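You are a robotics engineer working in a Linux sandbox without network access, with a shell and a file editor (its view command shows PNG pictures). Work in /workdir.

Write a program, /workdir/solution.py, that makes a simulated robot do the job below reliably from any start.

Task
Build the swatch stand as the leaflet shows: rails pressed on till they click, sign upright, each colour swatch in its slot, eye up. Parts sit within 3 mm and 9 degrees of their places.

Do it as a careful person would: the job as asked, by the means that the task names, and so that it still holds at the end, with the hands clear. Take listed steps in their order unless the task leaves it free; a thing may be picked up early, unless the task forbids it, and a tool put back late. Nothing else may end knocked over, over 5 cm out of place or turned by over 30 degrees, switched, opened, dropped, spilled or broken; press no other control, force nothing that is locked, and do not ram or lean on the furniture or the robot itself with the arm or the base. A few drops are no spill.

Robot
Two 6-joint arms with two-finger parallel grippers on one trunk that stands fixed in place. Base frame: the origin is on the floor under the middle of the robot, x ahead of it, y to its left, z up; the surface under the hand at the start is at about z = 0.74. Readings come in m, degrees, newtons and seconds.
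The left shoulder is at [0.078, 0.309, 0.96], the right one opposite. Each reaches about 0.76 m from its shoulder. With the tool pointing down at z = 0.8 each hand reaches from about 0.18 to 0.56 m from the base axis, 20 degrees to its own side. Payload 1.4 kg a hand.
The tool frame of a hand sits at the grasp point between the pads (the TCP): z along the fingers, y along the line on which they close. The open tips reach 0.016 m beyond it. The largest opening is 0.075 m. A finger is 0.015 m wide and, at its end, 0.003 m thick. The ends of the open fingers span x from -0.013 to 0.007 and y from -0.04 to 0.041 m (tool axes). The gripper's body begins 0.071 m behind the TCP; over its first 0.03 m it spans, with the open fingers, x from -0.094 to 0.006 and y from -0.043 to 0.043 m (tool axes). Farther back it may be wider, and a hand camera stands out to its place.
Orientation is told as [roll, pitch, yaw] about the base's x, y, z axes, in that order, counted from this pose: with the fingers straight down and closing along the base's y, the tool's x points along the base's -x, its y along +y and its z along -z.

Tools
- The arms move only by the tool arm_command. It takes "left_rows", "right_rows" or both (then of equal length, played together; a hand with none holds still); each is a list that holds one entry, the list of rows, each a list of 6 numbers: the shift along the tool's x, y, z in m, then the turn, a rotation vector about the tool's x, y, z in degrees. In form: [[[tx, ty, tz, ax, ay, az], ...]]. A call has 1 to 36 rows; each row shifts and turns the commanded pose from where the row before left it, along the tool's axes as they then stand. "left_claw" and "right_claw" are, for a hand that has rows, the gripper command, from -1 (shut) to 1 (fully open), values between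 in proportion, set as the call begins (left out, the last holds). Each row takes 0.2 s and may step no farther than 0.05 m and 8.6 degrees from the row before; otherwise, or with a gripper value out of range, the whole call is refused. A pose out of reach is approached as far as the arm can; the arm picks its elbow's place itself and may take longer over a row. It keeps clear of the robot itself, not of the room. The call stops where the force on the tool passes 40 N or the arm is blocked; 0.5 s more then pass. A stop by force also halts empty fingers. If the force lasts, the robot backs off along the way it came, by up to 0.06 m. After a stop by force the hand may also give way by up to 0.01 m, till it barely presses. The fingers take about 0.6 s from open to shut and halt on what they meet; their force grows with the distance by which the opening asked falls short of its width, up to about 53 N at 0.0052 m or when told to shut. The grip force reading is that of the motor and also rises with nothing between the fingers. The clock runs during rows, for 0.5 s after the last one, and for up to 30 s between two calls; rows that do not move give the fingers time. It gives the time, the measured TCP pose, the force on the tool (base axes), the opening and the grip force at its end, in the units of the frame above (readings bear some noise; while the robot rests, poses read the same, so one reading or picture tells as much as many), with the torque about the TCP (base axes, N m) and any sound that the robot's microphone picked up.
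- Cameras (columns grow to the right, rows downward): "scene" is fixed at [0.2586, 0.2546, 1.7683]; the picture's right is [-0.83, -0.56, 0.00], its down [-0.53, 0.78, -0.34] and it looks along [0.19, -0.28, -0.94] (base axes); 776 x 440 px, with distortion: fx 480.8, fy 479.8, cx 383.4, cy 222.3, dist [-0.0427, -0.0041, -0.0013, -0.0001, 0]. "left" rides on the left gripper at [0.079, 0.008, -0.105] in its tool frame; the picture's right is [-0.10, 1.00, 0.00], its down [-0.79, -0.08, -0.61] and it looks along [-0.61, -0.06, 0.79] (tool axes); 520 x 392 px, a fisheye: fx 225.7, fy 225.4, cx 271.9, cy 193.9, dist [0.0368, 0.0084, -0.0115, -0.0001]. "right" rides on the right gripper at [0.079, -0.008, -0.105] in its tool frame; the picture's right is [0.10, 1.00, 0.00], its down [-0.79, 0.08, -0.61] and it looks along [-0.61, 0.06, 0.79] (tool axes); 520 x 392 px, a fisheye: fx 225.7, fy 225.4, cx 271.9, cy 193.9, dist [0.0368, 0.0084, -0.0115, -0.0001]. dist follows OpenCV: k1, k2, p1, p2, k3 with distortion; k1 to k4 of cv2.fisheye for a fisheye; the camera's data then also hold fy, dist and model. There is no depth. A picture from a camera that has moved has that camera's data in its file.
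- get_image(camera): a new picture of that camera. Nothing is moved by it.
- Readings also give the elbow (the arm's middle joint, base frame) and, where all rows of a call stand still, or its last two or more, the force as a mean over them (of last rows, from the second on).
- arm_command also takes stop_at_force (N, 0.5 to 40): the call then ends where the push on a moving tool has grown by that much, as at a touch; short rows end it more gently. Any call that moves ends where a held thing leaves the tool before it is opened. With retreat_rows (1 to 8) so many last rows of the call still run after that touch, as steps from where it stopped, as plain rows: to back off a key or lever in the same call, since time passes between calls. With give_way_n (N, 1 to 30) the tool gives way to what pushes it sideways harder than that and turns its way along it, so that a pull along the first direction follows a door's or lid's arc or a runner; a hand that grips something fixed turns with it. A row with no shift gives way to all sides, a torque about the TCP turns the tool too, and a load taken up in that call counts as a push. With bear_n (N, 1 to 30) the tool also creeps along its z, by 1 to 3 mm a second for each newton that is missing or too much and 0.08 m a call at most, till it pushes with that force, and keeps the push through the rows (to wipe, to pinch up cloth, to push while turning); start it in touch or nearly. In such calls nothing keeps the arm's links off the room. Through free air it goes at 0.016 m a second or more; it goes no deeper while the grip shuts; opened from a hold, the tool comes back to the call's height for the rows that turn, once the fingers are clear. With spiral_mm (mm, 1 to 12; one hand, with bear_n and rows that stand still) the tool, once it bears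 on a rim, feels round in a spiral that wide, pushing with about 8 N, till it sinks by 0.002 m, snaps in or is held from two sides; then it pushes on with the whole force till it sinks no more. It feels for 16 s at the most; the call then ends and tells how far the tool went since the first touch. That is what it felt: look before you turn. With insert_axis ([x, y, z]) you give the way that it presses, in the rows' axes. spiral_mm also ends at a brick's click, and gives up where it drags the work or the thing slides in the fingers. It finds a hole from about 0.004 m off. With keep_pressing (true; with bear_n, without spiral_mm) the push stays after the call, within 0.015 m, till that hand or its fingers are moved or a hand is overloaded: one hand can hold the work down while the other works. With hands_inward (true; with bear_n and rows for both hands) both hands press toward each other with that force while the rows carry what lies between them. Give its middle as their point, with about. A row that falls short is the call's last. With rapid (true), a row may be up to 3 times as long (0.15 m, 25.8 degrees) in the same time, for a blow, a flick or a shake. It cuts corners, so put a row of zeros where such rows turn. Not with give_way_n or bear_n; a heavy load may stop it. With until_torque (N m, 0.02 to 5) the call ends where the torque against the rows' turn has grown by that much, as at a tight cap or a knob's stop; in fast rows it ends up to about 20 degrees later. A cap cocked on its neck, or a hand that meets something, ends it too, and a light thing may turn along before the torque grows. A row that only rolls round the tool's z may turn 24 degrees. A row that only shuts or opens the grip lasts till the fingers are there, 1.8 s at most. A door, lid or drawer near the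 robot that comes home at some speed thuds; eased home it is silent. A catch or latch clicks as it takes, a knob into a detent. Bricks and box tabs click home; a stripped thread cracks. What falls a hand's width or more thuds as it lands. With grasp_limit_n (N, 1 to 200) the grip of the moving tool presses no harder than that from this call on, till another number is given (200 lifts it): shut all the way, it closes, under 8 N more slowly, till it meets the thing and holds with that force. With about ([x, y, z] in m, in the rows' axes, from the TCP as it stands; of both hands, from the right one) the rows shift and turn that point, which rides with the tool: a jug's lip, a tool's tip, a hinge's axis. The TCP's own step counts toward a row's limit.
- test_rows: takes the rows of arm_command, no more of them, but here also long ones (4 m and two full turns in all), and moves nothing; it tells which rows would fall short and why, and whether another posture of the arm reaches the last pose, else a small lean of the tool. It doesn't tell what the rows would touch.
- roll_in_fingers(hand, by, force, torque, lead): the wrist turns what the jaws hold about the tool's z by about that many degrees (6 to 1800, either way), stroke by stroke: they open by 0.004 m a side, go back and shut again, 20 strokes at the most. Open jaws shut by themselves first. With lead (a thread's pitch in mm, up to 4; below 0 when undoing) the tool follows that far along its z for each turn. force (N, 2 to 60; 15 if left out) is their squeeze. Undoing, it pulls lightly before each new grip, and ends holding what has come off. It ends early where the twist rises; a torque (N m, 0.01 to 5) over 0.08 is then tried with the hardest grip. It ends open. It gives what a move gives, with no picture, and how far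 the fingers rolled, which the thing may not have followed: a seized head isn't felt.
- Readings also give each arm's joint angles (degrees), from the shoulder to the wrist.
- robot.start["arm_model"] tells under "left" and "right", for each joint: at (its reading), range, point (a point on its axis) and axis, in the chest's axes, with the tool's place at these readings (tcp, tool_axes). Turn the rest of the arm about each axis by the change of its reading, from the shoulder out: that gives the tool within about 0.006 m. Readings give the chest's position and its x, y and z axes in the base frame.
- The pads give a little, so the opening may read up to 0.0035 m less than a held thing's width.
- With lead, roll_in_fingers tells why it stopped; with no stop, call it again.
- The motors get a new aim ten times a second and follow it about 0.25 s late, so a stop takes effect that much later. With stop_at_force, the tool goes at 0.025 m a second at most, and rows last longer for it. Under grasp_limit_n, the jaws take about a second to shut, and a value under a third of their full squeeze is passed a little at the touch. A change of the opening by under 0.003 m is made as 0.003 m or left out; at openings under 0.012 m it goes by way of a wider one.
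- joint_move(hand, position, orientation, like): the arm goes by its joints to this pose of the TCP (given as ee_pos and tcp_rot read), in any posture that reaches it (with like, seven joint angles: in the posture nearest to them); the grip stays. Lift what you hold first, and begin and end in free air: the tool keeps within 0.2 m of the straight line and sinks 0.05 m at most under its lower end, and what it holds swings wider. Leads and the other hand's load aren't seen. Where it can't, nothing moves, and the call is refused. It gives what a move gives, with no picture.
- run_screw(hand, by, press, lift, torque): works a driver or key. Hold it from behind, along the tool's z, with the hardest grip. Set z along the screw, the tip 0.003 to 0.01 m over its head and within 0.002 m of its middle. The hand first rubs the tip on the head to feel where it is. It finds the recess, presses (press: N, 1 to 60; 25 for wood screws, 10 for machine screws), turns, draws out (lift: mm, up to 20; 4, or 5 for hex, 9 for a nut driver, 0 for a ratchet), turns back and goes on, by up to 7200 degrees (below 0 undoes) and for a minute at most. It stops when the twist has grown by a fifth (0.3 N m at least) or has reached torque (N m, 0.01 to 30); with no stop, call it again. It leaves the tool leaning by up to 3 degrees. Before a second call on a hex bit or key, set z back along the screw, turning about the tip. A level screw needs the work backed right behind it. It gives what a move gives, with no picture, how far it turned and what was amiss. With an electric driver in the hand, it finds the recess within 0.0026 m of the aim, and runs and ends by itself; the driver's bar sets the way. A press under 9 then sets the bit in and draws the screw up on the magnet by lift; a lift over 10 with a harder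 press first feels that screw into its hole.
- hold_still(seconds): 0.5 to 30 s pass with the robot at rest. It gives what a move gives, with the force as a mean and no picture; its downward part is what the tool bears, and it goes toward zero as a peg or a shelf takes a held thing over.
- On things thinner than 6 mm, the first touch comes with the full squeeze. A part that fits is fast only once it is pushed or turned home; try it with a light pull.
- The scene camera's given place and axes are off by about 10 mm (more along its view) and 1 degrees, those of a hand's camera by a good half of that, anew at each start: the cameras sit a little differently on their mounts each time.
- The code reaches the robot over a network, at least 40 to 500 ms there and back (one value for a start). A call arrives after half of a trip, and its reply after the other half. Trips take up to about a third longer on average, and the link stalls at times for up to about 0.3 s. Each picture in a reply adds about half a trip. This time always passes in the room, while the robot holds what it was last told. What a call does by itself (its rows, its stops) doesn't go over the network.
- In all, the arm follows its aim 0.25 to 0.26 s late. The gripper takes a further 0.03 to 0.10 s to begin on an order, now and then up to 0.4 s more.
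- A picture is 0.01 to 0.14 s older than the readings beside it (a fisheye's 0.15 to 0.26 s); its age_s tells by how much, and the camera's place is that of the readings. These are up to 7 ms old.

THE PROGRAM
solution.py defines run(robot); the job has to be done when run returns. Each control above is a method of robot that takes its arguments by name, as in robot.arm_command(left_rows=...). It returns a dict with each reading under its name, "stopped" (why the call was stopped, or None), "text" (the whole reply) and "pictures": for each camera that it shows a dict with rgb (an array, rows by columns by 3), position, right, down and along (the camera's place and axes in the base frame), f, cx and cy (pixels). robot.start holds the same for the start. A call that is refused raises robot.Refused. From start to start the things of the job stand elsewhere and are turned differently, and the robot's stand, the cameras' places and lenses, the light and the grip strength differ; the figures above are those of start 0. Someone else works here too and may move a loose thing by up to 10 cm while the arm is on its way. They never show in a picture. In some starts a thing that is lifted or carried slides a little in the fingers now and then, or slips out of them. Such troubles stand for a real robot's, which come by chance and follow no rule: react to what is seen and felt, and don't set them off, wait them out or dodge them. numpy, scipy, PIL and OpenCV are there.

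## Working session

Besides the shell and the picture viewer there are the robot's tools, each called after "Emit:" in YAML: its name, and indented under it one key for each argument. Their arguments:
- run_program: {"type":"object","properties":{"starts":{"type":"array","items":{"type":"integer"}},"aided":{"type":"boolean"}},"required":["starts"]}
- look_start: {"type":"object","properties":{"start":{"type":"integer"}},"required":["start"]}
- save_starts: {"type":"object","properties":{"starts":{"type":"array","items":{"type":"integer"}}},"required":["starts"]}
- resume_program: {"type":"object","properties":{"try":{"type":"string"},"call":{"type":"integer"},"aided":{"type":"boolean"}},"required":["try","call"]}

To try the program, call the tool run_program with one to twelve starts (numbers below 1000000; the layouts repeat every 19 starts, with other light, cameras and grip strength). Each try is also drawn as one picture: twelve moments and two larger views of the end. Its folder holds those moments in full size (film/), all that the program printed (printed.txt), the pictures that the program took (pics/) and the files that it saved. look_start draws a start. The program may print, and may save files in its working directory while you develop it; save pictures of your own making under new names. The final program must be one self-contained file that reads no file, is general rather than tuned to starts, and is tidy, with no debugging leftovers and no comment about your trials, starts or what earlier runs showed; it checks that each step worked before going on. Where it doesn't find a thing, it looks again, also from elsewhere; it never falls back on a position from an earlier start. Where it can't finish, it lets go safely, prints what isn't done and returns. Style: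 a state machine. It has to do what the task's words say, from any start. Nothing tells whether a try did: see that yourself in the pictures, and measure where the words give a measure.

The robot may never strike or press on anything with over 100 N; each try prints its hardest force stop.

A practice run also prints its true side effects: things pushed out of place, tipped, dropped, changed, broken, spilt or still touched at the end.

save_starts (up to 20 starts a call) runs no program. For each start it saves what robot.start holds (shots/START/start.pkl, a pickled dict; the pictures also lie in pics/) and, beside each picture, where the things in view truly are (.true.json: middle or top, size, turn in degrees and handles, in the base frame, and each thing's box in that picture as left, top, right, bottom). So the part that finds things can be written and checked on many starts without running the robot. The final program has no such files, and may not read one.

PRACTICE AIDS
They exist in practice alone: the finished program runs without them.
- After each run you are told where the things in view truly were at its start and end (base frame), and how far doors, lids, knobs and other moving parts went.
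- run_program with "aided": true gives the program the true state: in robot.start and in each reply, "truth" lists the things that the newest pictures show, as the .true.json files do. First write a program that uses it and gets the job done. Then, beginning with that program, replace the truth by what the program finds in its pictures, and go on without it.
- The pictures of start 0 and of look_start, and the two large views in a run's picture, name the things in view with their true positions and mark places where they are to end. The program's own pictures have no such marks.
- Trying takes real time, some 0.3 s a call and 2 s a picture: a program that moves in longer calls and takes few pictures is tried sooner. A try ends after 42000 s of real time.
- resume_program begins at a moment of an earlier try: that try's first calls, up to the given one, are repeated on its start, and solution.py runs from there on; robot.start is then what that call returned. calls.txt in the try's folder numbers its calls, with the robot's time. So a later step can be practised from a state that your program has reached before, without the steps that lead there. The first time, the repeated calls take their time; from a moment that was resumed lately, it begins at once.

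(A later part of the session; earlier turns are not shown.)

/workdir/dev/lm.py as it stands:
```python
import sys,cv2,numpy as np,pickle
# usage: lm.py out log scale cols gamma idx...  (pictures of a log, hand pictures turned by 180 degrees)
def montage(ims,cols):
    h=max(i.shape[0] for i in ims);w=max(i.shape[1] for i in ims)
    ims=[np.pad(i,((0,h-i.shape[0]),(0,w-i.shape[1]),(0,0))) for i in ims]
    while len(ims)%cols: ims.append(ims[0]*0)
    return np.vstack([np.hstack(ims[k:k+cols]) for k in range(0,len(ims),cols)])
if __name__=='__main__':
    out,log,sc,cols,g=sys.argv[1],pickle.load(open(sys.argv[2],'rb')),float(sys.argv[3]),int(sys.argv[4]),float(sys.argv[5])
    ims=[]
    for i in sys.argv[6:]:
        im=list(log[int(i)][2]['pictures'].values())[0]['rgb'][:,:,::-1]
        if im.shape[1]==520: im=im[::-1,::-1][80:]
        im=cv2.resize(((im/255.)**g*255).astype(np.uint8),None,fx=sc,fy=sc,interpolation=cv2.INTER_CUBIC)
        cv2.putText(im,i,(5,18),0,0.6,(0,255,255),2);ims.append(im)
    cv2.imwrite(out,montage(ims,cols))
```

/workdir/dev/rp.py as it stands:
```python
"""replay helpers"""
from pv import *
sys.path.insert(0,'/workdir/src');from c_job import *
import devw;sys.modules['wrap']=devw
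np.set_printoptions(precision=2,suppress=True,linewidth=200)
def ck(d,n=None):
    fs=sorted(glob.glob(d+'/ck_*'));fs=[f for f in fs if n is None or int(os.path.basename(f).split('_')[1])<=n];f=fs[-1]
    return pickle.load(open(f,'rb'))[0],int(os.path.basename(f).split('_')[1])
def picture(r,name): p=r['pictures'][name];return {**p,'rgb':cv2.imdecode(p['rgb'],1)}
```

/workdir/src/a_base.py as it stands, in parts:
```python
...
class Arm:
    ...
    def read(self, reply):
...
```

Emit:
run_program:
  starts: [0,1,3,4,8,9,11,17]

```text
start 0: the program ran to its end; ended at 67 s after 30 calls; force stops 0; side effects: none; picture: runs/009_start0/film.png
truly, at the start (base frame, m): swatch stand plinth middle [0.468, 0.013, 0.753], turned -165.0 degrees; colour swatch middle [0.435, -0.375, 0.769], turned -90.0 degrees; colour swatch middle [0.504, 0.371, 0.769], turned -93.0 degrees; colour swatch middle [0.496, 0.232, 0.769], turned -93.0 degrees; colour swatch middle [0.495, -0.235, 0.769], turned -90.0 degrees; colour swatch middle [0.435, -0.235, 0.769], turned -90.0 degrees; colour swatch middle [0.5, 0.302, 0.769], turned -93.0 degrees; colour swatch middle [0.44, 0.305, 0.769], turned -93.0 degrees; colour swatch middle [0.444, 0.375, 0.769], turned -93.0 degrees; colour swatch middle [0.495, -0.305, 0.769], turned -90.0 degrees; colour swatch middle [0.437, 0.235, 0.769], turned -93.0 degrees; colour swatch middle [0.435, -0.305, 0.769], turned -90.0 degrees; colour swatch middle [0.495, -0.375, 0.769], turned -90.0 degrees; header sign middle [0.62, -0.305, 0.808], turned -90.0 degrees; low rail middle [0.56, 0.298, 0.752], turned -93.0 degrees; middle rail middle [0.555, -0.305, 0.76], turned -90.0 degrees
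truly, at the end (base frame, m): swatch stand plinth middle [0.468, 0.013, 0.753], turned -165.0 degrees; colour swatch middle [0.435, -0.375, 0.769], turned -90.0 degrees; colour swatch middle [0.504, 0.371, 0.769], turned -93.0 degrees; colour swatch middle [0.496, 0.232, 0.769], turned -93.0 degrees; colour swatch middle [0.495, -0.235, 0.769], turned -90.0 degrees; colour swatch middle [0.435, -0.235, 0.769], turned -90.0 degrees; colour swatch middle [0.5, 0.302, 0.769], turned -93.0 degrees; colour swatch middle [0.44, 0.305, 0.769], turned -93.0 degrees; colour swatch middle [0.444, 0.375, 0.769], turned -93.0 degrees; colour swatch middle [0.495, -0.305, 0.769], turned -90.0 degrees; colour swatch middle [0.437, 0.235, 0.769], turned -93.0 degrees; colour swatch middle [0.435, -0.305, 0.769], turned -90.0 degrees; colour swatch middle [0.495, -0.375, 0.769], turned -90.0 degrees; header sign middle [0.62, -0.305, 0.808], turned -90.0 degrees; low rail middle [0.56, 0.298, 0.752], turned -93.0 degrees; middle rail middle [0.555, -0.305, 0.76], turned -90.0 degrees

start 1: the program ran to its end; ended at 60 s after 30 calls; force stops 0; side effects: none; picture: runs/009_start1/film.png
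truly, at the start (base frame, m): swatch stand plinth middle [0.467, 0.039, 0.753], turned -179.0 degrees; colour swatch middle [0.435, -0.321, 0.769], turned -91.0 degrees; colour swatch middle [0.506, 0.422, 0.769], turned -93.0 degrees; colour swatch middle [0.499, 0.282, 0.769], turned -93.0 degrees; colour swatch middle [0.498, -0.182, 0.769], turned -91.0 degrees; colour swatch middle [0.438, -0.181, 0.769], turned -91.0 degrees; colour swatch middle [0.503, 0.352, 0.769], turned -93.0 degrees; colour swatch middle [0.443, 0.355, 0.769], turned -93.0 degrees; colour swatch middle [0.446, 0.425, 0.769], turned -93.0 degrees; colour swatch middle [0.496, -0.252, 0.769], turned -91.0 degrees; colour swatch middle [0.439, 0.285, 0.769], turned -93.0 degrees; colour swatch middle [0.436, -0.251, 0.769], turned -91.0 degrees; colour swatch middle [0.495, -0.322, 0.769], turned -91.0 degrees; header sign middle [0.621, -0.255, 0.808], turned -91.0 degrees; low rail middle [0.563, 0.349, 0.752], turned -93.0 degrees; middle rail middle [0.556, -0.253, 0.76], turned -91.0 degrees
truly, at the end (base frame, m): swatch stand plinth middle [0.467, 0.039, 0.753], turned -179.0 degrees; colour swatch middle [0.435, -0.321, 0.769], turned -91.0 degrees; colour swatch middle [0.506, 0.422, 0.769], turned -93.0 degrees; colour swatch middle [0.499, 0.282, 0.769], turned -93.0 degrees; colour swatch middle [0.498, -0.182, 0.769], turned -91.0 degrees; colour swatch middle [0.438, -0.181, 0.769], turned -91.0 degrees; colour swatch middle [0.503, 0.352, 0.769], turned -93.0 degrees; colour swatch middle [0.443, 0.355, 0.769], turned -93.0 degrees; colour swatch middle [0.446, 0.425, 0.769], turned -93.0 degrees; colour swatch middle [0.496, -0.252, 0.769], turned -91.0 degrees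; colour swatch middle [0.439, 0.285, 0.769], turned -93.0 degrees; colour swatch middle [0.436, -0.251, 0.769], turned -91.0 degrees; colour swatch middle [0.495, -0.322, 0.769], turned -91.0 degrees; header sign middle [0.621, -0.255, 0.808], turned -91.0 degrees; low rail middle [0.563, 0.349, 0.752], turned -93.0 degrees; middle rail middle [0.556, -0.253, 0.76], turned -91.0 degrees

start 3: the program ran to its end; ended at 68 s after 30 calls; force stops 0; side effects: none; picture: runs/009_start3/film.png
truly, at the start (base frame, m): swatch stand plinth middle [0.523, 0.069, 0.753], turned 37.0 degrees; colour swatch middle [0.435, -0.325, 0.769], turned -90.0 degrees; colour swatch middle [0.495, 0.425, 0.769], turned -90.0 degrees; colour swatch middle [0.495, 0.285, 0.769], turned -90.0 degrees; colour swatch middle [0.495, -0.185, 0.769], turned -90.0 degrees; colour swatch middle [0.435, -0.185, 0.769], turned -90.0 degrees; colour swatch middle [0.495, 0.355, 0.769], turned -90.0 degrees; colour swatch middle [0.435, 0.355, 0.769], turned -90.0 degrees; colour swatch middle [0.435, 0.425, 0.769], turned -90.0 degrees; colour swatch middle [0.495, -0.255, 0.769], turned -90.0 degrees; colour swatch middle [0.435, 0.285, 0.769], turned -90.0 degrees; colour swatch middle [0.435, -0.255, 0.769], turned -90.0 degrees; colour swatch middle [0.495, -0.325, 0.769], turned -90.0 degrees; header sign middle [0.62, -0.255, 0.808], turned -90.0 degrees; low rail middle [0.513, 0.376, 0.752], turned 90.0 degrees; middle rail middle [0.555, -0.255, 0.76], turned -90.0 degrees
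truly, at the end (base frame, m): swatch stand plinth middle [0.523, 0.069, 0.753], turned 37.0 degrees; colour swatch middle [0.435, -0.325, 0.769], turned -90.0 degrees; colour swatch middle [0.495, 0.425, 0.769], turned -90.0 degrees; colour swatch middle [0.495, 0.285, 0.769], turned -90.0 degrees; colour swatch middle [0.495, -0.185, 0.769], turned -90.0 degrees; colour swatch middle [0.435, -0.185, 0.769], turned -90.0 degrees; colour swatch middle [0.495, 0.355, 0.769], turned -90.0 degrees; colour swatch middle [0.435, 0.355, 0.769], turned -90.0 degrees; colour swatch middle [0.435, 0.425, 0.769], turned -90.0 degrees; colour swatch middle [0.495, -0.255, 0.769], turned -90.0 degrees; colour swatch middle [0.435, 0.285, 0.769], turned -90.0 degrees; colour swatch middle [0.435, -0.255, 0.769], turned -90.0 degrees; colour swatch middle [0.495, -0.325, 0.769], turned -90.0 degrees; header sign middle [0.62, -0.255, 0.808], turned -90.0 degrees; low rail middle [0.513, 0.376, 0.752], turned 90.0 degrees; middle rail middle [0.555, -0.255, 0.76], turned -90.0 degrees

start 4: the program ran to its end; ended at 74 s after 30 calls; force stops 0; side effects: none; picture: runs/009_start4/film.png
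truly, at the start (base frame, m): swatch stand plinth middle [0.569, 0.092, 0.753], turned 69.0 degrees; colour swatch middle [0.485, -0.275, 0.769], turned -90.0 degrees; colour swatch middle [0.562, 0.453, 0.769], turned -90.0 degrees; colour swatch middle [0.563, 0.313, 0.769], turned -90.0 degrees; colour swatch middle [0.545, -0.135, 0.769], turned -90.0 degrees; colour swatch middle [0.485, -0.135, 0.769], turned -90.0 degrees; colour swatch middle [0.563, 0.383, 0.769], turned -90.0 degrees; colour swatch middle [0.503, 0.382, 0.769], turned -90.0 degrees; colour swatch middle [0.502, 0.452, 0.769], turned -90.0 degrees; colour swatch middle [0.545, -0.205, 0.769], turned -90.0 degrees; colour swatch middle [0.503, 0.312, 0.769], turned -90.0 degrees; colour swatch middle [0.485, -0.205, 0.769], turned -90.0 degrees; colour swatch middle [0.545, -0.275, 0.769], turned -90.0 degrees; header sign middle [0.67, -0.205, 0.808], turned -90.0 degrees; low rail middle [0.623, 0.383, 0.752], turned -90.0 degrees; middle rail middle [0.615, -0.215, 0.755], turned 77.0 degrees
truly, at the end (base frame, m): swatch stand plinth middle [0.569, 0.092, 0.753], turned 69.0 degrees; colour swatch middle [0.485, -0.275, 0.769], turned -90.0 degrees; colour swatch middle [0.562, 0.453, 0.769], turned -90.0 degrees; colour swatch middle [0.563, 0.313, 0.769], turned -90.0 degrees; colour swatch middle [0.545, -0.135, 0.769], turned -90.0 degrees; colour swatch middle [0.485, -0.135, 0.769], turned -90.0 degrees; colour swatch middle [0.563, 0.383, 0.769], turned -90.0 degrees; colour swatch middle [0.503, 0.382, 0.769], turned -90.0 degrees; colour swatch middle [0.502, 0.452, 0.769], turned -90.0 degrees; colour swatch middle [0.545, -0.205, 0.769], turned -90.0 degrees; colour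 swatch middle [0.503, 0.312, 0.769], turned -90.0 degrees; colour swatch middle [0.485, -0.205, 0.769], turned -90.0 degrees; colour swatch middle [0.545, -0.275, 0.769], turned -90.0 degrees; header sign middle [0.67, -0.205, 0.808], turned -90.0 degrees; low rail middle [0.623, 0.383, 0.752], turned -90.0 degrees; middle rail middle [0.615, -0.215, 0.755], turned 77.0 degrees

start 8: the program ran to its end; ended at 65 s after 30 calls; force stops 0; side effects: none; picture: runs/009_start8/film.png
truly, at the start (base frame, m): swatch stand plinth middle [0.547, 0.051, 0.753], turned -179.0 degrees; colour swatch middle [0.485, -0.325, 0.769], turned -90.0 degrees; colour swatch middle [0.551, 0.41, 0.769], turned -93.0 degrees; colour swatch middle [0.545, 0.27, 0.769], turned -93.0 degrees; colour swatch middle [0.545, -0.185, 0.769], turned -90.0 degrees; colour swatch middle [0.485, -0.185, 0.769], turned -90.0 degrees; colour swatch middle [0.548, 0.34, 0.769], turned -93.0 degrees; colour swatch middle [0.488, 0.343, 0.769], turned -93.0 degrees; colour swatch middle [0.491, 0.413, 0.769], turned -93.0 degrees; colour swatch middle [0.545, -0.255, 0.769], turned -90.0 degrees; colour swatch middle [0.485, 0.273, 0.769], turned -93.0 degrees; colour swatch middle [0.485, -0.255, 0.769], turned -90.0 degrees; colour swatch middle [0.545, -0.325, 0.769], turned -90.0 degrees; header sign middle [0.67, -0.255, 0.808], turned -90.0 degrees; low rail middle [0.608, 0.337, 0.752], turned -93.0 degrees; middle rail middle [0.578, -0.245, 0.755], turned 88.0 degrees
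truly, at the end (base frame, m): swatch stand plinth middle [0.547, 0.051, 0.753], turned -179.0 degrees; colour swatch middle [0.485, -0.325, 0.769], turned -90.0 degrees; colour swatch middle [0.551, 0.41, 0.769], turned -93.0 degrees; colour swatch middle [0.545, 0.27, 0.769], turned -93.0 degrees; colour swatch middle [0.545, -0.185, 0.769], turned -90.0 degrees; colour swatch middle [0.485, -0.185, 0.769], turned -90.0 degrees; colour swatch middle [0.548, 0.34, 0.769], turned -93.0 degrees; colour swatch middle [0.488, 0.343, 0.769], turned -93.0 degrees; colour swatch middle [0.491, 0.413, 0.769], turned -93.0 degrees; colour swatch middle [0.545, -0.255, 0.769], turned -90.0 degrees; colour swatch middle [0.485, 0.273, 0.769], turned -93.0 degrees; colour swatch middle [0.485, -0.255, 0.769], turned -90.0 degrees; colour swatch middle [0.545, -0.325, 0.769], turned -90.0 degrees; header sign middle [0.67, -0.255, 0.808], turned -90.0 degrees; low rail middle [0.608, 0.337, 0.752], turned -93.0 degrees; middle rail middle [0.578, -0.245, 0.755], turned 88.0 degrees

start 9: the program ran to its end; ended at 76 s after 30 calls; force stops 0; side effects: none; picture: runs/009_start9/film.png
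truly, at the start (base frame, m): swatch stand plinth middle [0.545, -0.062, 0.753], turned -175.0 degrees; colour swatch middle [0.485, -0.425, 0.769], turned -90.0 degrees; colour swatch middle [0.548, 0.303, 0.769], turned -86.0 degrees; colour swatch middle [0.557, 0.164, 0.769], turned -86.0 degrees; colour swatch middle [0.545, -0.285, 0.769], turned -90.0 degrees; colour swatch middle [0.485, -0.285, 0.769], turned -90.0 degrees; colour swatch middle [0.552, 0.234, 0.769], turned -86.0 degrees; colour swatch middle [0.493, 0.23, 0.769], turned -86.0 degrees; colour swatch middle [0.488, 0.3, 0.769], turned -86.0 degrees; colour swatch middle [0.545, -0.355, 0.769], turned -90.0 degrees; colour swatch middle [0.497, 0.16, 0.769], turned -86.0 degrees; colour swatch middle [0.485, -0.355, 0.769], turned -90.0 degrees; colour swatch middle [0.545, -0.425, 0.769], turned -90.0 degrees; header sign middle [0.67, -0.355, 0.808], turned -90.0 degrees; low rail middle [0.605, 0.23, 0.752], turned 99.0 degrees; middle rail middle [0.605, -0.355, 0.76], turned -90.0 degrees
truly, at the end (base frame, m): swatch stand plinth middle [0.545, -0.062, 0.753], turned -175.0 degrees; colour swatch middle [0.485, -0.425, 0.769], turned -90.0 degrees; colour swatch middle [0.548, 0.303, 0.769], turned -86.0 degrees; colour swatch middle [0.557, 0.164, 0.769], turned -86.0 degrees; colour swatch middle [0.545, -0.285, 0.769], turned -90.0 degrees; colour swatch middle [0.485, -0.285, 0.769], turned -90.0 degrees; colour swatch middle [0.552, 0.234, 0.769], turned -86.0 degrees; colour swatch middle [0.493, 0.23, 0.769], turned -86.0 degrees; colour swatch middle [0.488, 0.3, 0.769], turned -86.0 degrees; colour swatch middle [0.545, -0.355, 0.769], turned -90.0 degrees; colour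 swatch middle [0.497, 0.16, 0.769], turned -86.0 degrees; colour swatch middle [0.485, -0.355, 0.769], turned -90.0 degrees; colour swatch middle [0.545, -0.425, 0.769], turned -90.0 degrees; header sign middle [0.67, -0.355, 0.808], turned -90.0 degrees; low rail middle [0.605, 0.23, 0.752], turned 99.0 degrees; middle rail middle [0.605, -0.355, 0.76], turned -90.0 degrees

start 11: the program ran to its end; ended at 72 s after 30 calls; force stops 0; side effects: none; picture: runs/009_start11/film.png
truly, at the start (base frame, m): swatch stand plinth middle [0.47, 0.087, 0.753], turned 171.0 degrees; colour swatch middle [0.435, -0.325, 0.769], turned -90.0 degrees; colour swatch middle [0.495, 0.425, 0.769], turned -90.0 degrees; colour swatch middle [0.495, 0.285, 0.769], turned -90.0 degrees; colour swatch middle [0.495, -0.185, 0.769], turned -90.0 degrees; colour swatch middle [0.435, -0.185, 0.769], turned -90.0 degrees; colour swatch middle [0.495, 0.355, 0.769], turned -90.0 degrees; colour swatch middle [0.435, 0.355, 0.769], turned -90.0 degrees; colour swatch middle [0.435, 0.425, 0.769], turned -90.0 degrees; colour swatch middle [0.495, -0.255, 0.769], turned -90.0 degrees; colour swatch middle [0.435, 0.285, 0.769], turned -90.0 degrees; colour swatch middle [0.435, -0.255, 0.769], turned -90.0 degrees; colour swatch middle [0.495, -0.325, 0.769], turned -90.0 degrees; header sign middle [0.62, -0.255, 0.808], turned -90.0 degrees; low rail middle [0.563, 0.358, 0.752], turned 83.0 degrees; middle rail middle [0.532, -0.276, 0.755], turned -94.0 degrees
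truly, at the end (base frame, m): swatch stand plinth middle [0.47, 0.087, 0.753], turned 171.0 degrees; colour swatch middle [0.435, -0.325, 0.769], turned -90.0 degrees; colour swatch middle [0.495, 0.425, 0.769], turned -90.0 degrees; colour swatch middle [0.495, 0.285, 0.769], turned -90.0 degrees; colour swatch middle [0.495, -0.185, 0.769], turned -90.0 degrees; colour swatch middle [0.435, -0.185, 0.769], turned -90.0 degrees; colour swatch middle [0.495, 0.355, 0.769], turned -90.0 degrees; colour swatch middle [0.435, 0.355, 0.769], turned -90.0 degrees; colour swatch middle [0.435, 0.425, 0.769], turned -90.0 degrees; colour swatch middle [0.495, -0.255, 0.769], turned -90.0 degrees; colour swatch middle [0.435, 0.285, 0.769], turned -90.0 degrees; colour swatch middle [0.435, -0.255, 0.769], turned -90.0 degrees; colour swatch middle [0.495, -0.325, 0.769], turned -90.0 degrees; header sign middle [0.62, -0.255, 0.808], turned -90.0 degrees; low rail middle [0.563, 0.358, 0.752], turned 83.0 degrees; middle rail middle [0.532, -0.276, 0.755], turned -94.0 degrees

start 17: the program ran to its end; ended at 62 s after 30 calls; force stops 0; side effects: none; picture: runs/009_start17/film.png
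truly, at the start (base frame, m): swatch stand plinth middle [0.454, 0.006, 0.753], turned -80.0 degrees; colour swatch middle [0.435, -0.375, 0.769], turned -90.0 degrees; colour swatch middle [0.504, 0.366, 0.769], turned -91.0 degrees; colour swatch middle [0.501, 0.226, 0.769], turned -91.0 degrees; colour swatch middle [0.495, -0.235, 0.769], turned -90.0 degrees; colour swatch middle [0.435, -0.235, 0.769], turned -90.0 degrees; colour swatch middle [0.502, 0.296, 0.769], turned -91.0 degrees; colour swatch middle [0.442, 0.297, 0.769], turned -91.0 degrees; colour swatch middle [0.444, 0.367, 0.769], turned -91.0 degrees; colour swatch middle [0.495, -0.305, 0.769], turned -90.0 degrees; colour swatch middle [0.441, 0.227, 0.769], turned -91.0 degrees; colour swatch middle [0.435, -0.305, 0.769], turned -90.0 degrees; colour swatch middle [0.495, -0.375, 0.769], turned -90.0 degrees; header sign middle [0.62, -0.305, 0.808], turned -90.0 degrees; low rail middle [0.562, 0.295, 0.752], turned -91.0 degrees; middle rail middle [0.524, -0.301, 0.755], turned 92.0 degrees
truly, at the end (base frame, m): swatch stand plinth middle [0.454, 0.006, 0.753], turned -80.0 degrees; colour swatch middle [0.435, -0.375, 0.769], turned -90.0 degrees; colour swatch middle [0.504, 0.366, 0.769], turned -91.0 degrees; colour swatch middle [0.501, 0.226, 0.769], turned -91.0 degrees; colour swatch middle [0.495, -0.235, 0.769], turned -90.0 degrees; colour swatch middle [0.435, -0.235, 0.769], turned -90.0 degrees; colour swatch middle [0.502, 0.296, 0.769], turned -91.0 degrees; colour swatch middle [0.442, 0.297, 0.769], turned -91.0 degrees; colour swatch middle [0.444, 0.367, 0.769], turned -91.0 degrees; colour swatch middle [0.495, -0.305, 0.769], turned -90.0 degrees; colour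 swatch middle [0.441, 0.227, 0.769], turned -91.0 degrees; colour swatch middle [0.435, -0.305, 0.769], turned -90.0 degrees; colour swatch middle [0.495, -0.375, 0.769], turned -90.0 degrees; header sign middle [0.62, -0.305, 0.808], turned -90.0 degrees; low rail middle [0.562, 0.295, 0.752], turned -91.0 degrees; middle rail middle [0.524, -0.301, 0.755], turned 92.0 degrees
```

```bash
cd /workdir; cat > dev/q3.py <<'E'
import sys,glob,re
for d in sorted(glob.glob(f'/workdir/runs/{sys.argv[1]}_start*')):
    L=open(d+'/say.txt').read().split('\n');print(d[-8:])
    print('  ',' '.join(''.join(w[:3]+' ' for w in re.findall(r"'(\w+) swatch",l))+'|' for l in L if "swatch'," in l),[re.findall(r'[-\d.]+\)',l) for l in L if '# sign' in l])
    print('   see',[(l.split()[3]) for l in L if l.startswith('   see') and ('tray' in l or 'plinth' in l)])
    for k in('low','middle','high'):
        H=[l.split(None,4)[4] for l in L if 'hunt' in l and k+' rail' in l];H.sort(reverse=True);print('  ',k,H[0] if H else '', [h.split()[0] for h in H[1:3]])
    print('  ',[l for l in L if l.startswith('end') or 'Error' in l or 'Trouble' in l])
E
python3 dev/q3.py 009
```

```text
9_start0
   gre blu pur yel tea ora | red bro gre bla whi pin | [['-0.030268209)', '0.41604444)']]
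   see ['0.76', '0.74', '0.68', '0.8', '0.68', '0.68', '0.89', '0.7', '0.96']
   low 0.83 [566.3 283.6 743.7] -95.92 up [-0.  0.  1.] ['0.4', '0.4']
   middle 0.87 [ 554.9 -311.2  741.8] -90.01 up [-0.  0.  1.] ['0.49', '0.41']
   high 0.83 [624.5 275.8 745.3] -96.39 up [-0.  0.  1.] ['0.51', '0.41']
   ['end 30 t 66.4 cpu 13.79 plinth [467.7   4.7 739.7] -165.96']
9_start1
   gre blu pur yel gre ora | red bro gre bla whi pin | [['0.012025363)', '0.6768423)']]
   see ['0.84', '0.72', '0.76', '0.88', '0.71', '0.74', '0.82', '0.85', '-0.0']
   low 0.7 [561.  344.5 743.8] -92.88 up [-0.  0.  1.] ['0.43', '0.41']
   middle 0.84 [ 548.8 -224.8  742. ] -85.12 up [-0.  0.  1.] ['0.49', '0.46']
   high 0.72 [580.4 327.5 755.1] -97.73 up [ 1.  -0.1  0. ] ['0.63', '0.42']
   ['end 30 t 60.0 cpu 13.23 plinth [463.6  34.3 739.9] -179.39']
_start11
   gre blu pur yel tea ora | red bro gre bla whi pin | [['-0.03942579)', '0.6451206)']]
   see ['0.82', '0.72', '0.75', '0.82', '0.66', '0.68', '0.85', '0.73', '0.79']
   low 0.82 [557.5 347.7 743.9] -99.47 up [-0. -0.  1.] ['0.4', '0.39']
   middle 0.8 [ 508.3 -280.6  753.8] -95.36 up [ 1.  -0.1  0. ] ['0.68', '0.49']
   high 0.8 [608.4 348.3 745.2] -89.9 up [-0. -0.  1.] ['0.53', '0.49']
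   ['end 30 t 72.3 cpu 14.57 plinth [464.7  81.2 739.8] 170.04']
_start17
   gre blu pur yel tea ora | red bro gre bla whi pin | [['-0.03908095)', '0.31649283)']]
   see ['0.82', '0.77', '0.81', '0.85', '0.69', '0.82', '0.91', '0.48', '0.24']
   low 0.82 [556.8 286.7 744.2] -92.51 up [-0. -0.  1.] ['0.43', '0.42']
   middle 0.86 [ 501.2 -288.5  754.8] -81.89 up [1.  0.1 0. ] ['0.76', '0.49']
   high 0.82 [615.9 284.4 744.7] -94.34 up [-0.  0.  1.] ['0.53', '0.51']
   ['end 30 t 61.8 cpu 14.5 plinth [434.8   1.5 739.7] -82.74']
9_start3
   gre blu pur yel gre ora | red bro gre bla whi pin | [['-0.04788488)', '0.57089156)']]
   see ['0.82', '0.73', '0.68', '0.85', '0.72', '0.75', '0.61', '0.8', '0.91']
   low 0.74 [512.9 375.1 743.9] -90.58 up [-0. -0.  1.] ['0.47', '0.41']
   middle 0.83 [ 549.3 -257.5  740.7] -92.21 up [-0. -0.  1.] ['0.38', '0.36']
   high 0.59 [617.8 359.9 745.5] -88.88 up [-0.  0.  1.] ['0.37', '0.34']
   ['end 30 t 67.8 cpu 14.2 plinth [522.   69.1 740. ] 36.87']
9_start4
   gre blu pur yel tea ora | red bro gre bla whi pin | [['-0.043670613)', '0.5986543)']]
   see ['0.86', '0.76', '0.85', '0.88', '0.74', '0.73', '0.86', '0.87', '0.36']
   low 0.81 [619.9 386.  743.9] -89.12 up [-0.  0.  1.] ['0.57', '0.47']
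   middle 0.85 [ 595.9 -191.5  754.3] -99.76 up [ 1.  -0.2  0. ] ['0.63', '0.5']
   high 0.78 [678.  386.3 747.9] -89.28 up [-0.  0.  1.] ['0.52', '0.47']
   ['end 30 t 73.7 cpu 13.49 plinth [565.5  93.1 740.2] 68.56']
9_start8
   bla blu pur yel tea ora | red bro gre bla whi pin | [['-0.036361083)', '0.44770455)']]
   see ['0.78', '0.69', '0.74', '0.89', '0.74', '0.82', '0.78', '0.84', '0.11']
   low 0.82 [600.5 333.7 744. ] -93.45 up [-0.  0.  1.] ['0.48', '0.33']
   middle 0.87 [ 553.3 -213.   753.7] -88.19 up [ 1.  0. -0.] ['0.74', '0.5']
   high 0.85 [657.6 325.1 746.2] -97.54 up [-0.  0.  1.] ['0.58', '0.56']
   ['end 30 t 65.3 cpu 13.94 plinth [528.9  47.9 739.9] 179.06']
9_start9
   bla blu pur yel tea ora | red bro gre bla whi pin | [['-0.039481033)', '0.39410353)']]
   see ['0.83', '0.73', '0.8', '0.82', '0.66', '0.76', '0.54', '0.85', '0.3']
   low 0.8 [604.6 220.7 743.7] -81.47 up [-0.  0.  1.] ['0.4', '0.35']
   middle 0.86 [ 597.1 -334.5  745.4] -86.19 up [-0.  0.  1.] ['0.49', '0.4']
   high 0.82 [671.1 230.2 745.7] -86.62 up [-0.  0.  1.] ['0.47', '0.38']
   ['end 30 t 76.1 cpu 15.06 plinth [540.7 -72.5 740.2] -175.96']
```

```bash
cd /workdir; for s in 0 1 3 4 8 9 11 17; do grep -h '^left off\|^right off' runs/009_start$s/say.txt | cut -c1-150; done; grep -v 'rail\|play' runs/009_start1/say.txt | cut -c1-130 | sed -n 8,40p; cat dev/b3.py
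```

```text
left off [-1.2 -0.1 -0.7 -1.3  0.9  1.2] sag [ 0.   0.5  1.2  2.9  0.9 -0. ] fr [0.3 0.2 0.1 0.4 0.3 0.3] mount [  76.     9.5 -105.5]
right off [-0.8 -0.5  0.6 -0.4 -0.6  0.8] sag [ 0.   0.3  1.6  3.4  1.4 -0. ] fr [0.1 0.3 0.2 0.2 0.2 0.3] mount [  79.6  -11.  -110.1]
left off [ 0.4 -0.5  0.2 -0.4 -1.6  0.8] sag [ 0.   0.4  1.6  2.9  0.5 -0. ] fr [0.3 0.2 0.1 0.3 0.3 0.3] mount [  81.5    9.4 -112.8]
right off [ 3.2  1.3 -1.4  2.7  1.2  0.9] sag [0.  0.5 1.6 5.7 1.3 0. ] fr [0.2 0.4 0.3 0.3 0.3 0.3] mount [ 82.   -6.7 -99.6]
left off [ 0.9  0.1 -0.8  0.5 -1.6  0.6] sag [ 0.  -0.3  1.6  4.   1.1 -0. ] fr [0.2 0.2 0.2 0.4 0.2 0.3] mount [  75.9    3.  -100.6]
right off [ 0.2  0.7 -0.   1.3 -1.6  0.6] sag [ 0.  -0.4  1.3  2.3  0.5  0. ] fr [0.2 0.5 0.5 0.3 0.4 0.3] mount [  89.7   -6.4 -117. ]
left off [ 0.1 -0.3 -0.7  1.5  0.2 -0.9] sag [0.  0.2 1.4 3.  0.8 0. ] fr [0.2 0.2 0.1 0.3 0.3 0.2] mount [  82.8    7.1 -108.2]
right off [ 2.9  0.5 -1.   0.2 -1.   1.6] sag [ 0.   0.4  1.3  4.1  1.4 -0. ] fr [0.1 0.3 0.1 0.2 0.2 0.2] mount [  82.1  -10.1 -108.4]
left off [-0.6 -0.1 -0.6  2.9  0.3 -4.5] sag [0.  0.  1.8 4.8 0.9 0. ] fr [0.2 0.3 0.2 0.3 0.2 0.4] mount [ 74.9   8.4 -95.5]
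right off [ 2.6  0.1 -0.2 -0.1  2.6  0.8] sag [0.  0.1 1.5 3.3 1.3 0. ] fr [0.1 0.3 0.2 0.3 0.3 0.2] mount [ 74.  -12.8 -94.1]
left off [-1.7 -0.2 -0.9  0.5  1.9 -1.7] sag [0.  0.6 1.1 2.  2.  0. ] fr [0.2 0.2 0.1 0.2 0.2 0.3] mount [  82.1    8.6 -107.6]
right off [ 2.2  1.  -1.2  3.1 -0.9 -0. ] sag [ 0.  -0.2  1.2  3.8  1.1  0. ] fr [0.3 0.4 0.3 0.3 0.3 0.4] mount [ 82.9  -5.3 -96.9]
left off [-1.1  0.5 -0.6  1.7  1.8  3.6] sag [0.  0.1 1.1 2.5 0.3 0. ] fr [0.1 0.3 0.1 0.3 0.3 0.3] mount [  88.1   11.3 -118.2]
right off [-2.   0.2  0.3  2.   2.5  1.2] sag [0.  0.  1.8 4.  1.3 0. ] fr [0.2 0.4 0.3 0.3 0.3 0.4] mount [  82.7   -6.1 -112.6]
left off [-0.9  0.3 -0.5  1.9  0.  -1.8] sag [0.  0.2 1.6 5.3 0.7 0. ] fr [0.2 0.4 0.3 0.3 0.3 0.2] mount [  81.     7.3 -110.8]
right off [ 2.1 -0.3 -0.1  0.4  0.3  1.7] sag [ 0.   0.6  2.4  4.4  0.2 -0. ] fr [0.2 0.2 0.2 0.4 0.3 0.2] mount [ 70.2  -0.4 -95.7]
== 10 find_trays t 8.0 cpu 0.52
   11 l to [430. 300. 970.] err [ 0.1  1.2 -0.2] [0.1 0.1 0.3] F [ 3. -0.  1.] op 74.4
   hunt 12 tray 1.36 [521.5 353.  740. ] -3.03 up [ 0. -0.  1.]
  # ['grey swatch', 'blue swatch', 'purple swatch', 'yellow swatch', 'green swatch', 'orange swatch'] [[105.0, 97.0, 87.0], [61.0,
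   see 12 tray+ 0.84 OK 674 d [-0.2 -0.6 -0.1] [0.4 0.3 0.1]
   13 l to [478.1 363.8 890. ] err [-1.1  0.   1.8] [ 0.2 -0.1  0.1] F [-3. -1. -2.] op 74.4
   see 14 tray+ 0.72 OK 488 d [0.3 1.4 1. ] [ 0.5  0.2 -0. ]
   15 l to [479.8 343.8 890. ] err [-1.4 -2.3 -0.9] [-0.   0.2 -0.4] F [10.  2.  0.] op 74.4
   see 16 tray+ 0.76 OK 448 d [ 0.9 -1.6  0.9] [-0.4 -0.1 -0.4]
   17 l to [330. 340. 930.] err [-0.6 -1.7  1. ] [ 0.2 -0.  -0.1] F [-5.  0. -2.] op 74.4
   18 r to [ 430. -300.  970.] err [ 1.2 -0.3  0.1] [0.  0.2 0. ] F [-2. -1. -1.] op 75.0
   hunt 19 tray 1.31 [ 521.7 -246.1  740. ] -0.58 up [-0. -0.  1.]
  # ['red swatch', 'brown swatch', 'green swatch', 'black swatch', 'white swatch', 'pink swatch'] [[137.0, 51.0, 40.0], [109.0, 77
   see 19 tray+ 0.88 OK 687 d [0.1 0.1 0.1] [-0.1 -0.3 -0. ]
   20 r to [ 474.8 -235.4  890. ] err [-0.7  0.2  0.4] [ 0.2 -0.   0.5] F [-5. -1. -0.] op 75.0
   see 21 tray+ 0.71 OK 538 d [-1.9  2.3 -2.4] [ 0.6 -0.1  0.1]
   22 r to [ 470.  -256.2  890. ] err [-0.2 -1.8  0.2] [-0.1  0.2 -0.5] F [ 0.  0. -0.] op 75.0
   see 23 tray+ 0.74 OK 589 d [ 0.5 -1.2  0.1] [-0.2 -0.3 -0.3]
   24 r to [ 330. -340.  930.] err [0.2 0.7 1.4] [-0.3 -0.  -0.3] F [ 1. -0.  0.] op 75.0
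== 24 find_parts t 38.3 cpu 3.13
  # sign [np.float32(0.012025363), np.float32(0.6768423)]
== 24 find_plinth t 38.3 cpu 11.76
   25 l to [460.  131.4 950. ] err [3.2 0.3 0.8] [ 0.  -0.3 -0.2] F [-2.  2. -1.] op 74.4
   see 26 tray+ 0.82 OK 80 d [-1.1 -1.5 -0.9] [-0.2  0.1 -0.1]
   hunt 26 plinth 0.88 [463.6  34.3 739.9] -179.39 up [ 0. -0.  1.]
   27 l to [330. 340. 930.] err [-0.6 -1.2 -0.5] [-0.2  0.3 -0. ] F [2. 1. 1.] op 74.4
   28 r to [460.   -8.7 950. ] err [-0.6  0.1  0.1] [ 0.1 -0.1 -0. ] F [-5. -3. -3.] op 75.0
   see 29 tray+ 0.85 OK 256 d [15.9  0.9  5. ] [-0.  -1.4  0. ]
   see 29 plinth -0.0 FAIL 320 d [0. 0. 0.] [0. 0. 0.]
   30 r to [ 330. -340.  930.] err [ 4.1 -3.3  1.4] [-0.2 -0.6  0.4] F [2. 0. 0.] op 75.0
== 30 draw_plinth t 60.0 cpu 13.23
left off [ 0.4 -0.5  0.2 -0.4 -1.6  0.8] sag [ 0.   0.4  1.6  2.9  0.5 -0. ] fr [0.3 0.2 0.1 0.3 0.3 0.3] mount [  81.5    9.4 -11
right off [ 3.2  1.3 -1.4  2.7  1.2  0.9] sag [0.  0.5 1.6 5.7 1.3 0. ] fr [0.2 0.4 0.3 0.3 0.3 0.3] mount [ 82.   -6.7 -99.6]
from rp import *
import a_base
from scipy.optimize import least_squares
fit=devw._fit
def collect(run,upto):
    d=folder(run);J,_=ck(d,34);C=recs(d+'/calls.pk');M=recs(d+'/marks.pk');obs=[]
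    for n,name,kw,r in C[:upto]:
        if 'time_s' in r:
            for a in J.arms: a.read(r)
        if name=='get_image':
            a=J.arms[kw['camera']=='right']
            for k,b in enumerate([*J.trays.values(),J.plinth]):
                if not any(m[0]==n and m[1]==b.name for m in M) or (k<2 and b is not J.trays[a]): continue
                sv=J.belief.save();b.loosen(spread(8,1.5));v=View(a,picture(r,a.name),J.scene)
                for _ in range(2): q=fit(v,[b],lambda:Marks.on_bodies(v,[b],J.scene),.3);b.loosen(spread(2,.5))
                if q>.5: obs.append((n,a,k,a.joints,inv(b.T)@a.T,q))
                J.belief.restore(sv)
    return J,obs
for run,upto in(('006_start7',42),('006_start0',42),('006_start4',42),('006_start12',42)):
    J,obs=collect(run,upto);B0=[b.T for b in(*J.trays.values(),J.plinth)]
    pr=np.r_[np.tile(np.r_[OFFSET_SIGMA,SAG_SIGMA+1e-9],2),[30,30,.1]*3]
    def res(x):
        out=[]
        for n,a,k,q,rel,sc in obs:
            e=x[12*(a.side<0):][:12];b=x[24+3*k:][:3];T=nudged(B0[k],np.array([b[0],b[1],0,0,0,b[2]]))@rel
            out.append(a.inverse(T)[0]-q-np.degrees(e[:6]+(SAG+e[6:])*a.levers(q)))
        return np.array(out)
    r=least_squares(lambda x:np.r_[(res(x)/np.degrees(PLAY_SIGMA)).ravel(),x/pr],np.zeros(33),x_scale=pr);x=r.x
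    print(run,'L',np.degrees(x[:12]),'\n   R',np.degrees(x[12:24]),'\n  ',[(B0[k][:2,3]+x[24+3*k:][:2]).round().tolist()+[round(yaw_of(B0[k])+np.degrees(x[26+3*k]),1)] for k in range(3)],'rms',res(x).std(0))
    if run=='006_start7':
        for o,e in zip(obs,res(x)): print('  ',o[0],o[1].name[0],o[2],o[3].round(),e,round(o[5],2))
```

```bash
cd /workdir; python3 - <<'E'
import glob,re,sys,numpy as np
sys.path.insert(0,'src');from a_base import *
A=[]
for d in sorted(glob.glob('runs/009_start*')):
    A.append(sum([eval(l[l.index('[['):]) for l in open(d+'/say.txt') if "swatch'," in l],[]))
A=np.array(A);N='grey blue purple yellow teal orange red brown green black white pink'.split()
for k,n in enumerate(N): print(n,np.median(A[:,k],0),A[:,k].min(0),A[:,k].max(0),(np.median(A[:,k],0)/COLOURS[n]).round(2))
E
python3 dev/pv.py 009_start9 1.5 3 14 26 29 009_start17 19 21 23
```

```text
grey [91.5 87.5 78.5] [72. 72. 67.] [113. 106.  97.] [0.61 0.56 0.49]
blue [ 48.5  67.5 108. ] [26. 40. 75.] [ 61.  76. 122.] [0.69 0.62 0.53]
purple [ 87.   57.5 101.5] [57. 36. 76.] [ 93.  64. 112.] [0.67 0.68 0.55]
yellow [138.  102.5  22.5] [126.  96.  16.] [165. 129.  28.] [0.59 0.52 0.41]
teal [37.5 89.  81.5] [23. 61. 59.] [ 47. 100.  90.] [0.68 0.55 0.51]
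orange [166.  79.  31.] [119.  56.  20.] [175.  83.  32.] [0.7  0.63 0.56]
red [133.   47.   37.5] [102.  32.  26.] [139.  53.  43.] [0.67 0.72 0.62]
brown [104.5  74.   51. ] [87. 60. 39.] [109.  77.  53.] [0.7  0.69 0.64]
green [55.  98.5 55.5] [39. 84. 45.] [ 61. 105.  59.] [0.79 0.62 0.58]
black [38.5 35.  29. ] [30. 27. 23.] [41. 38. 32.] [0.66 0.61 0.53]
white [156.5 149.  132. ] [135. 128. 115.] [170. 161. 142.] [0.68 0.65 0.57]
pink [149.   75.   90.5] [136.  66.  83.] [171.  83.  98.] [0.66 0.64 0.55]
```

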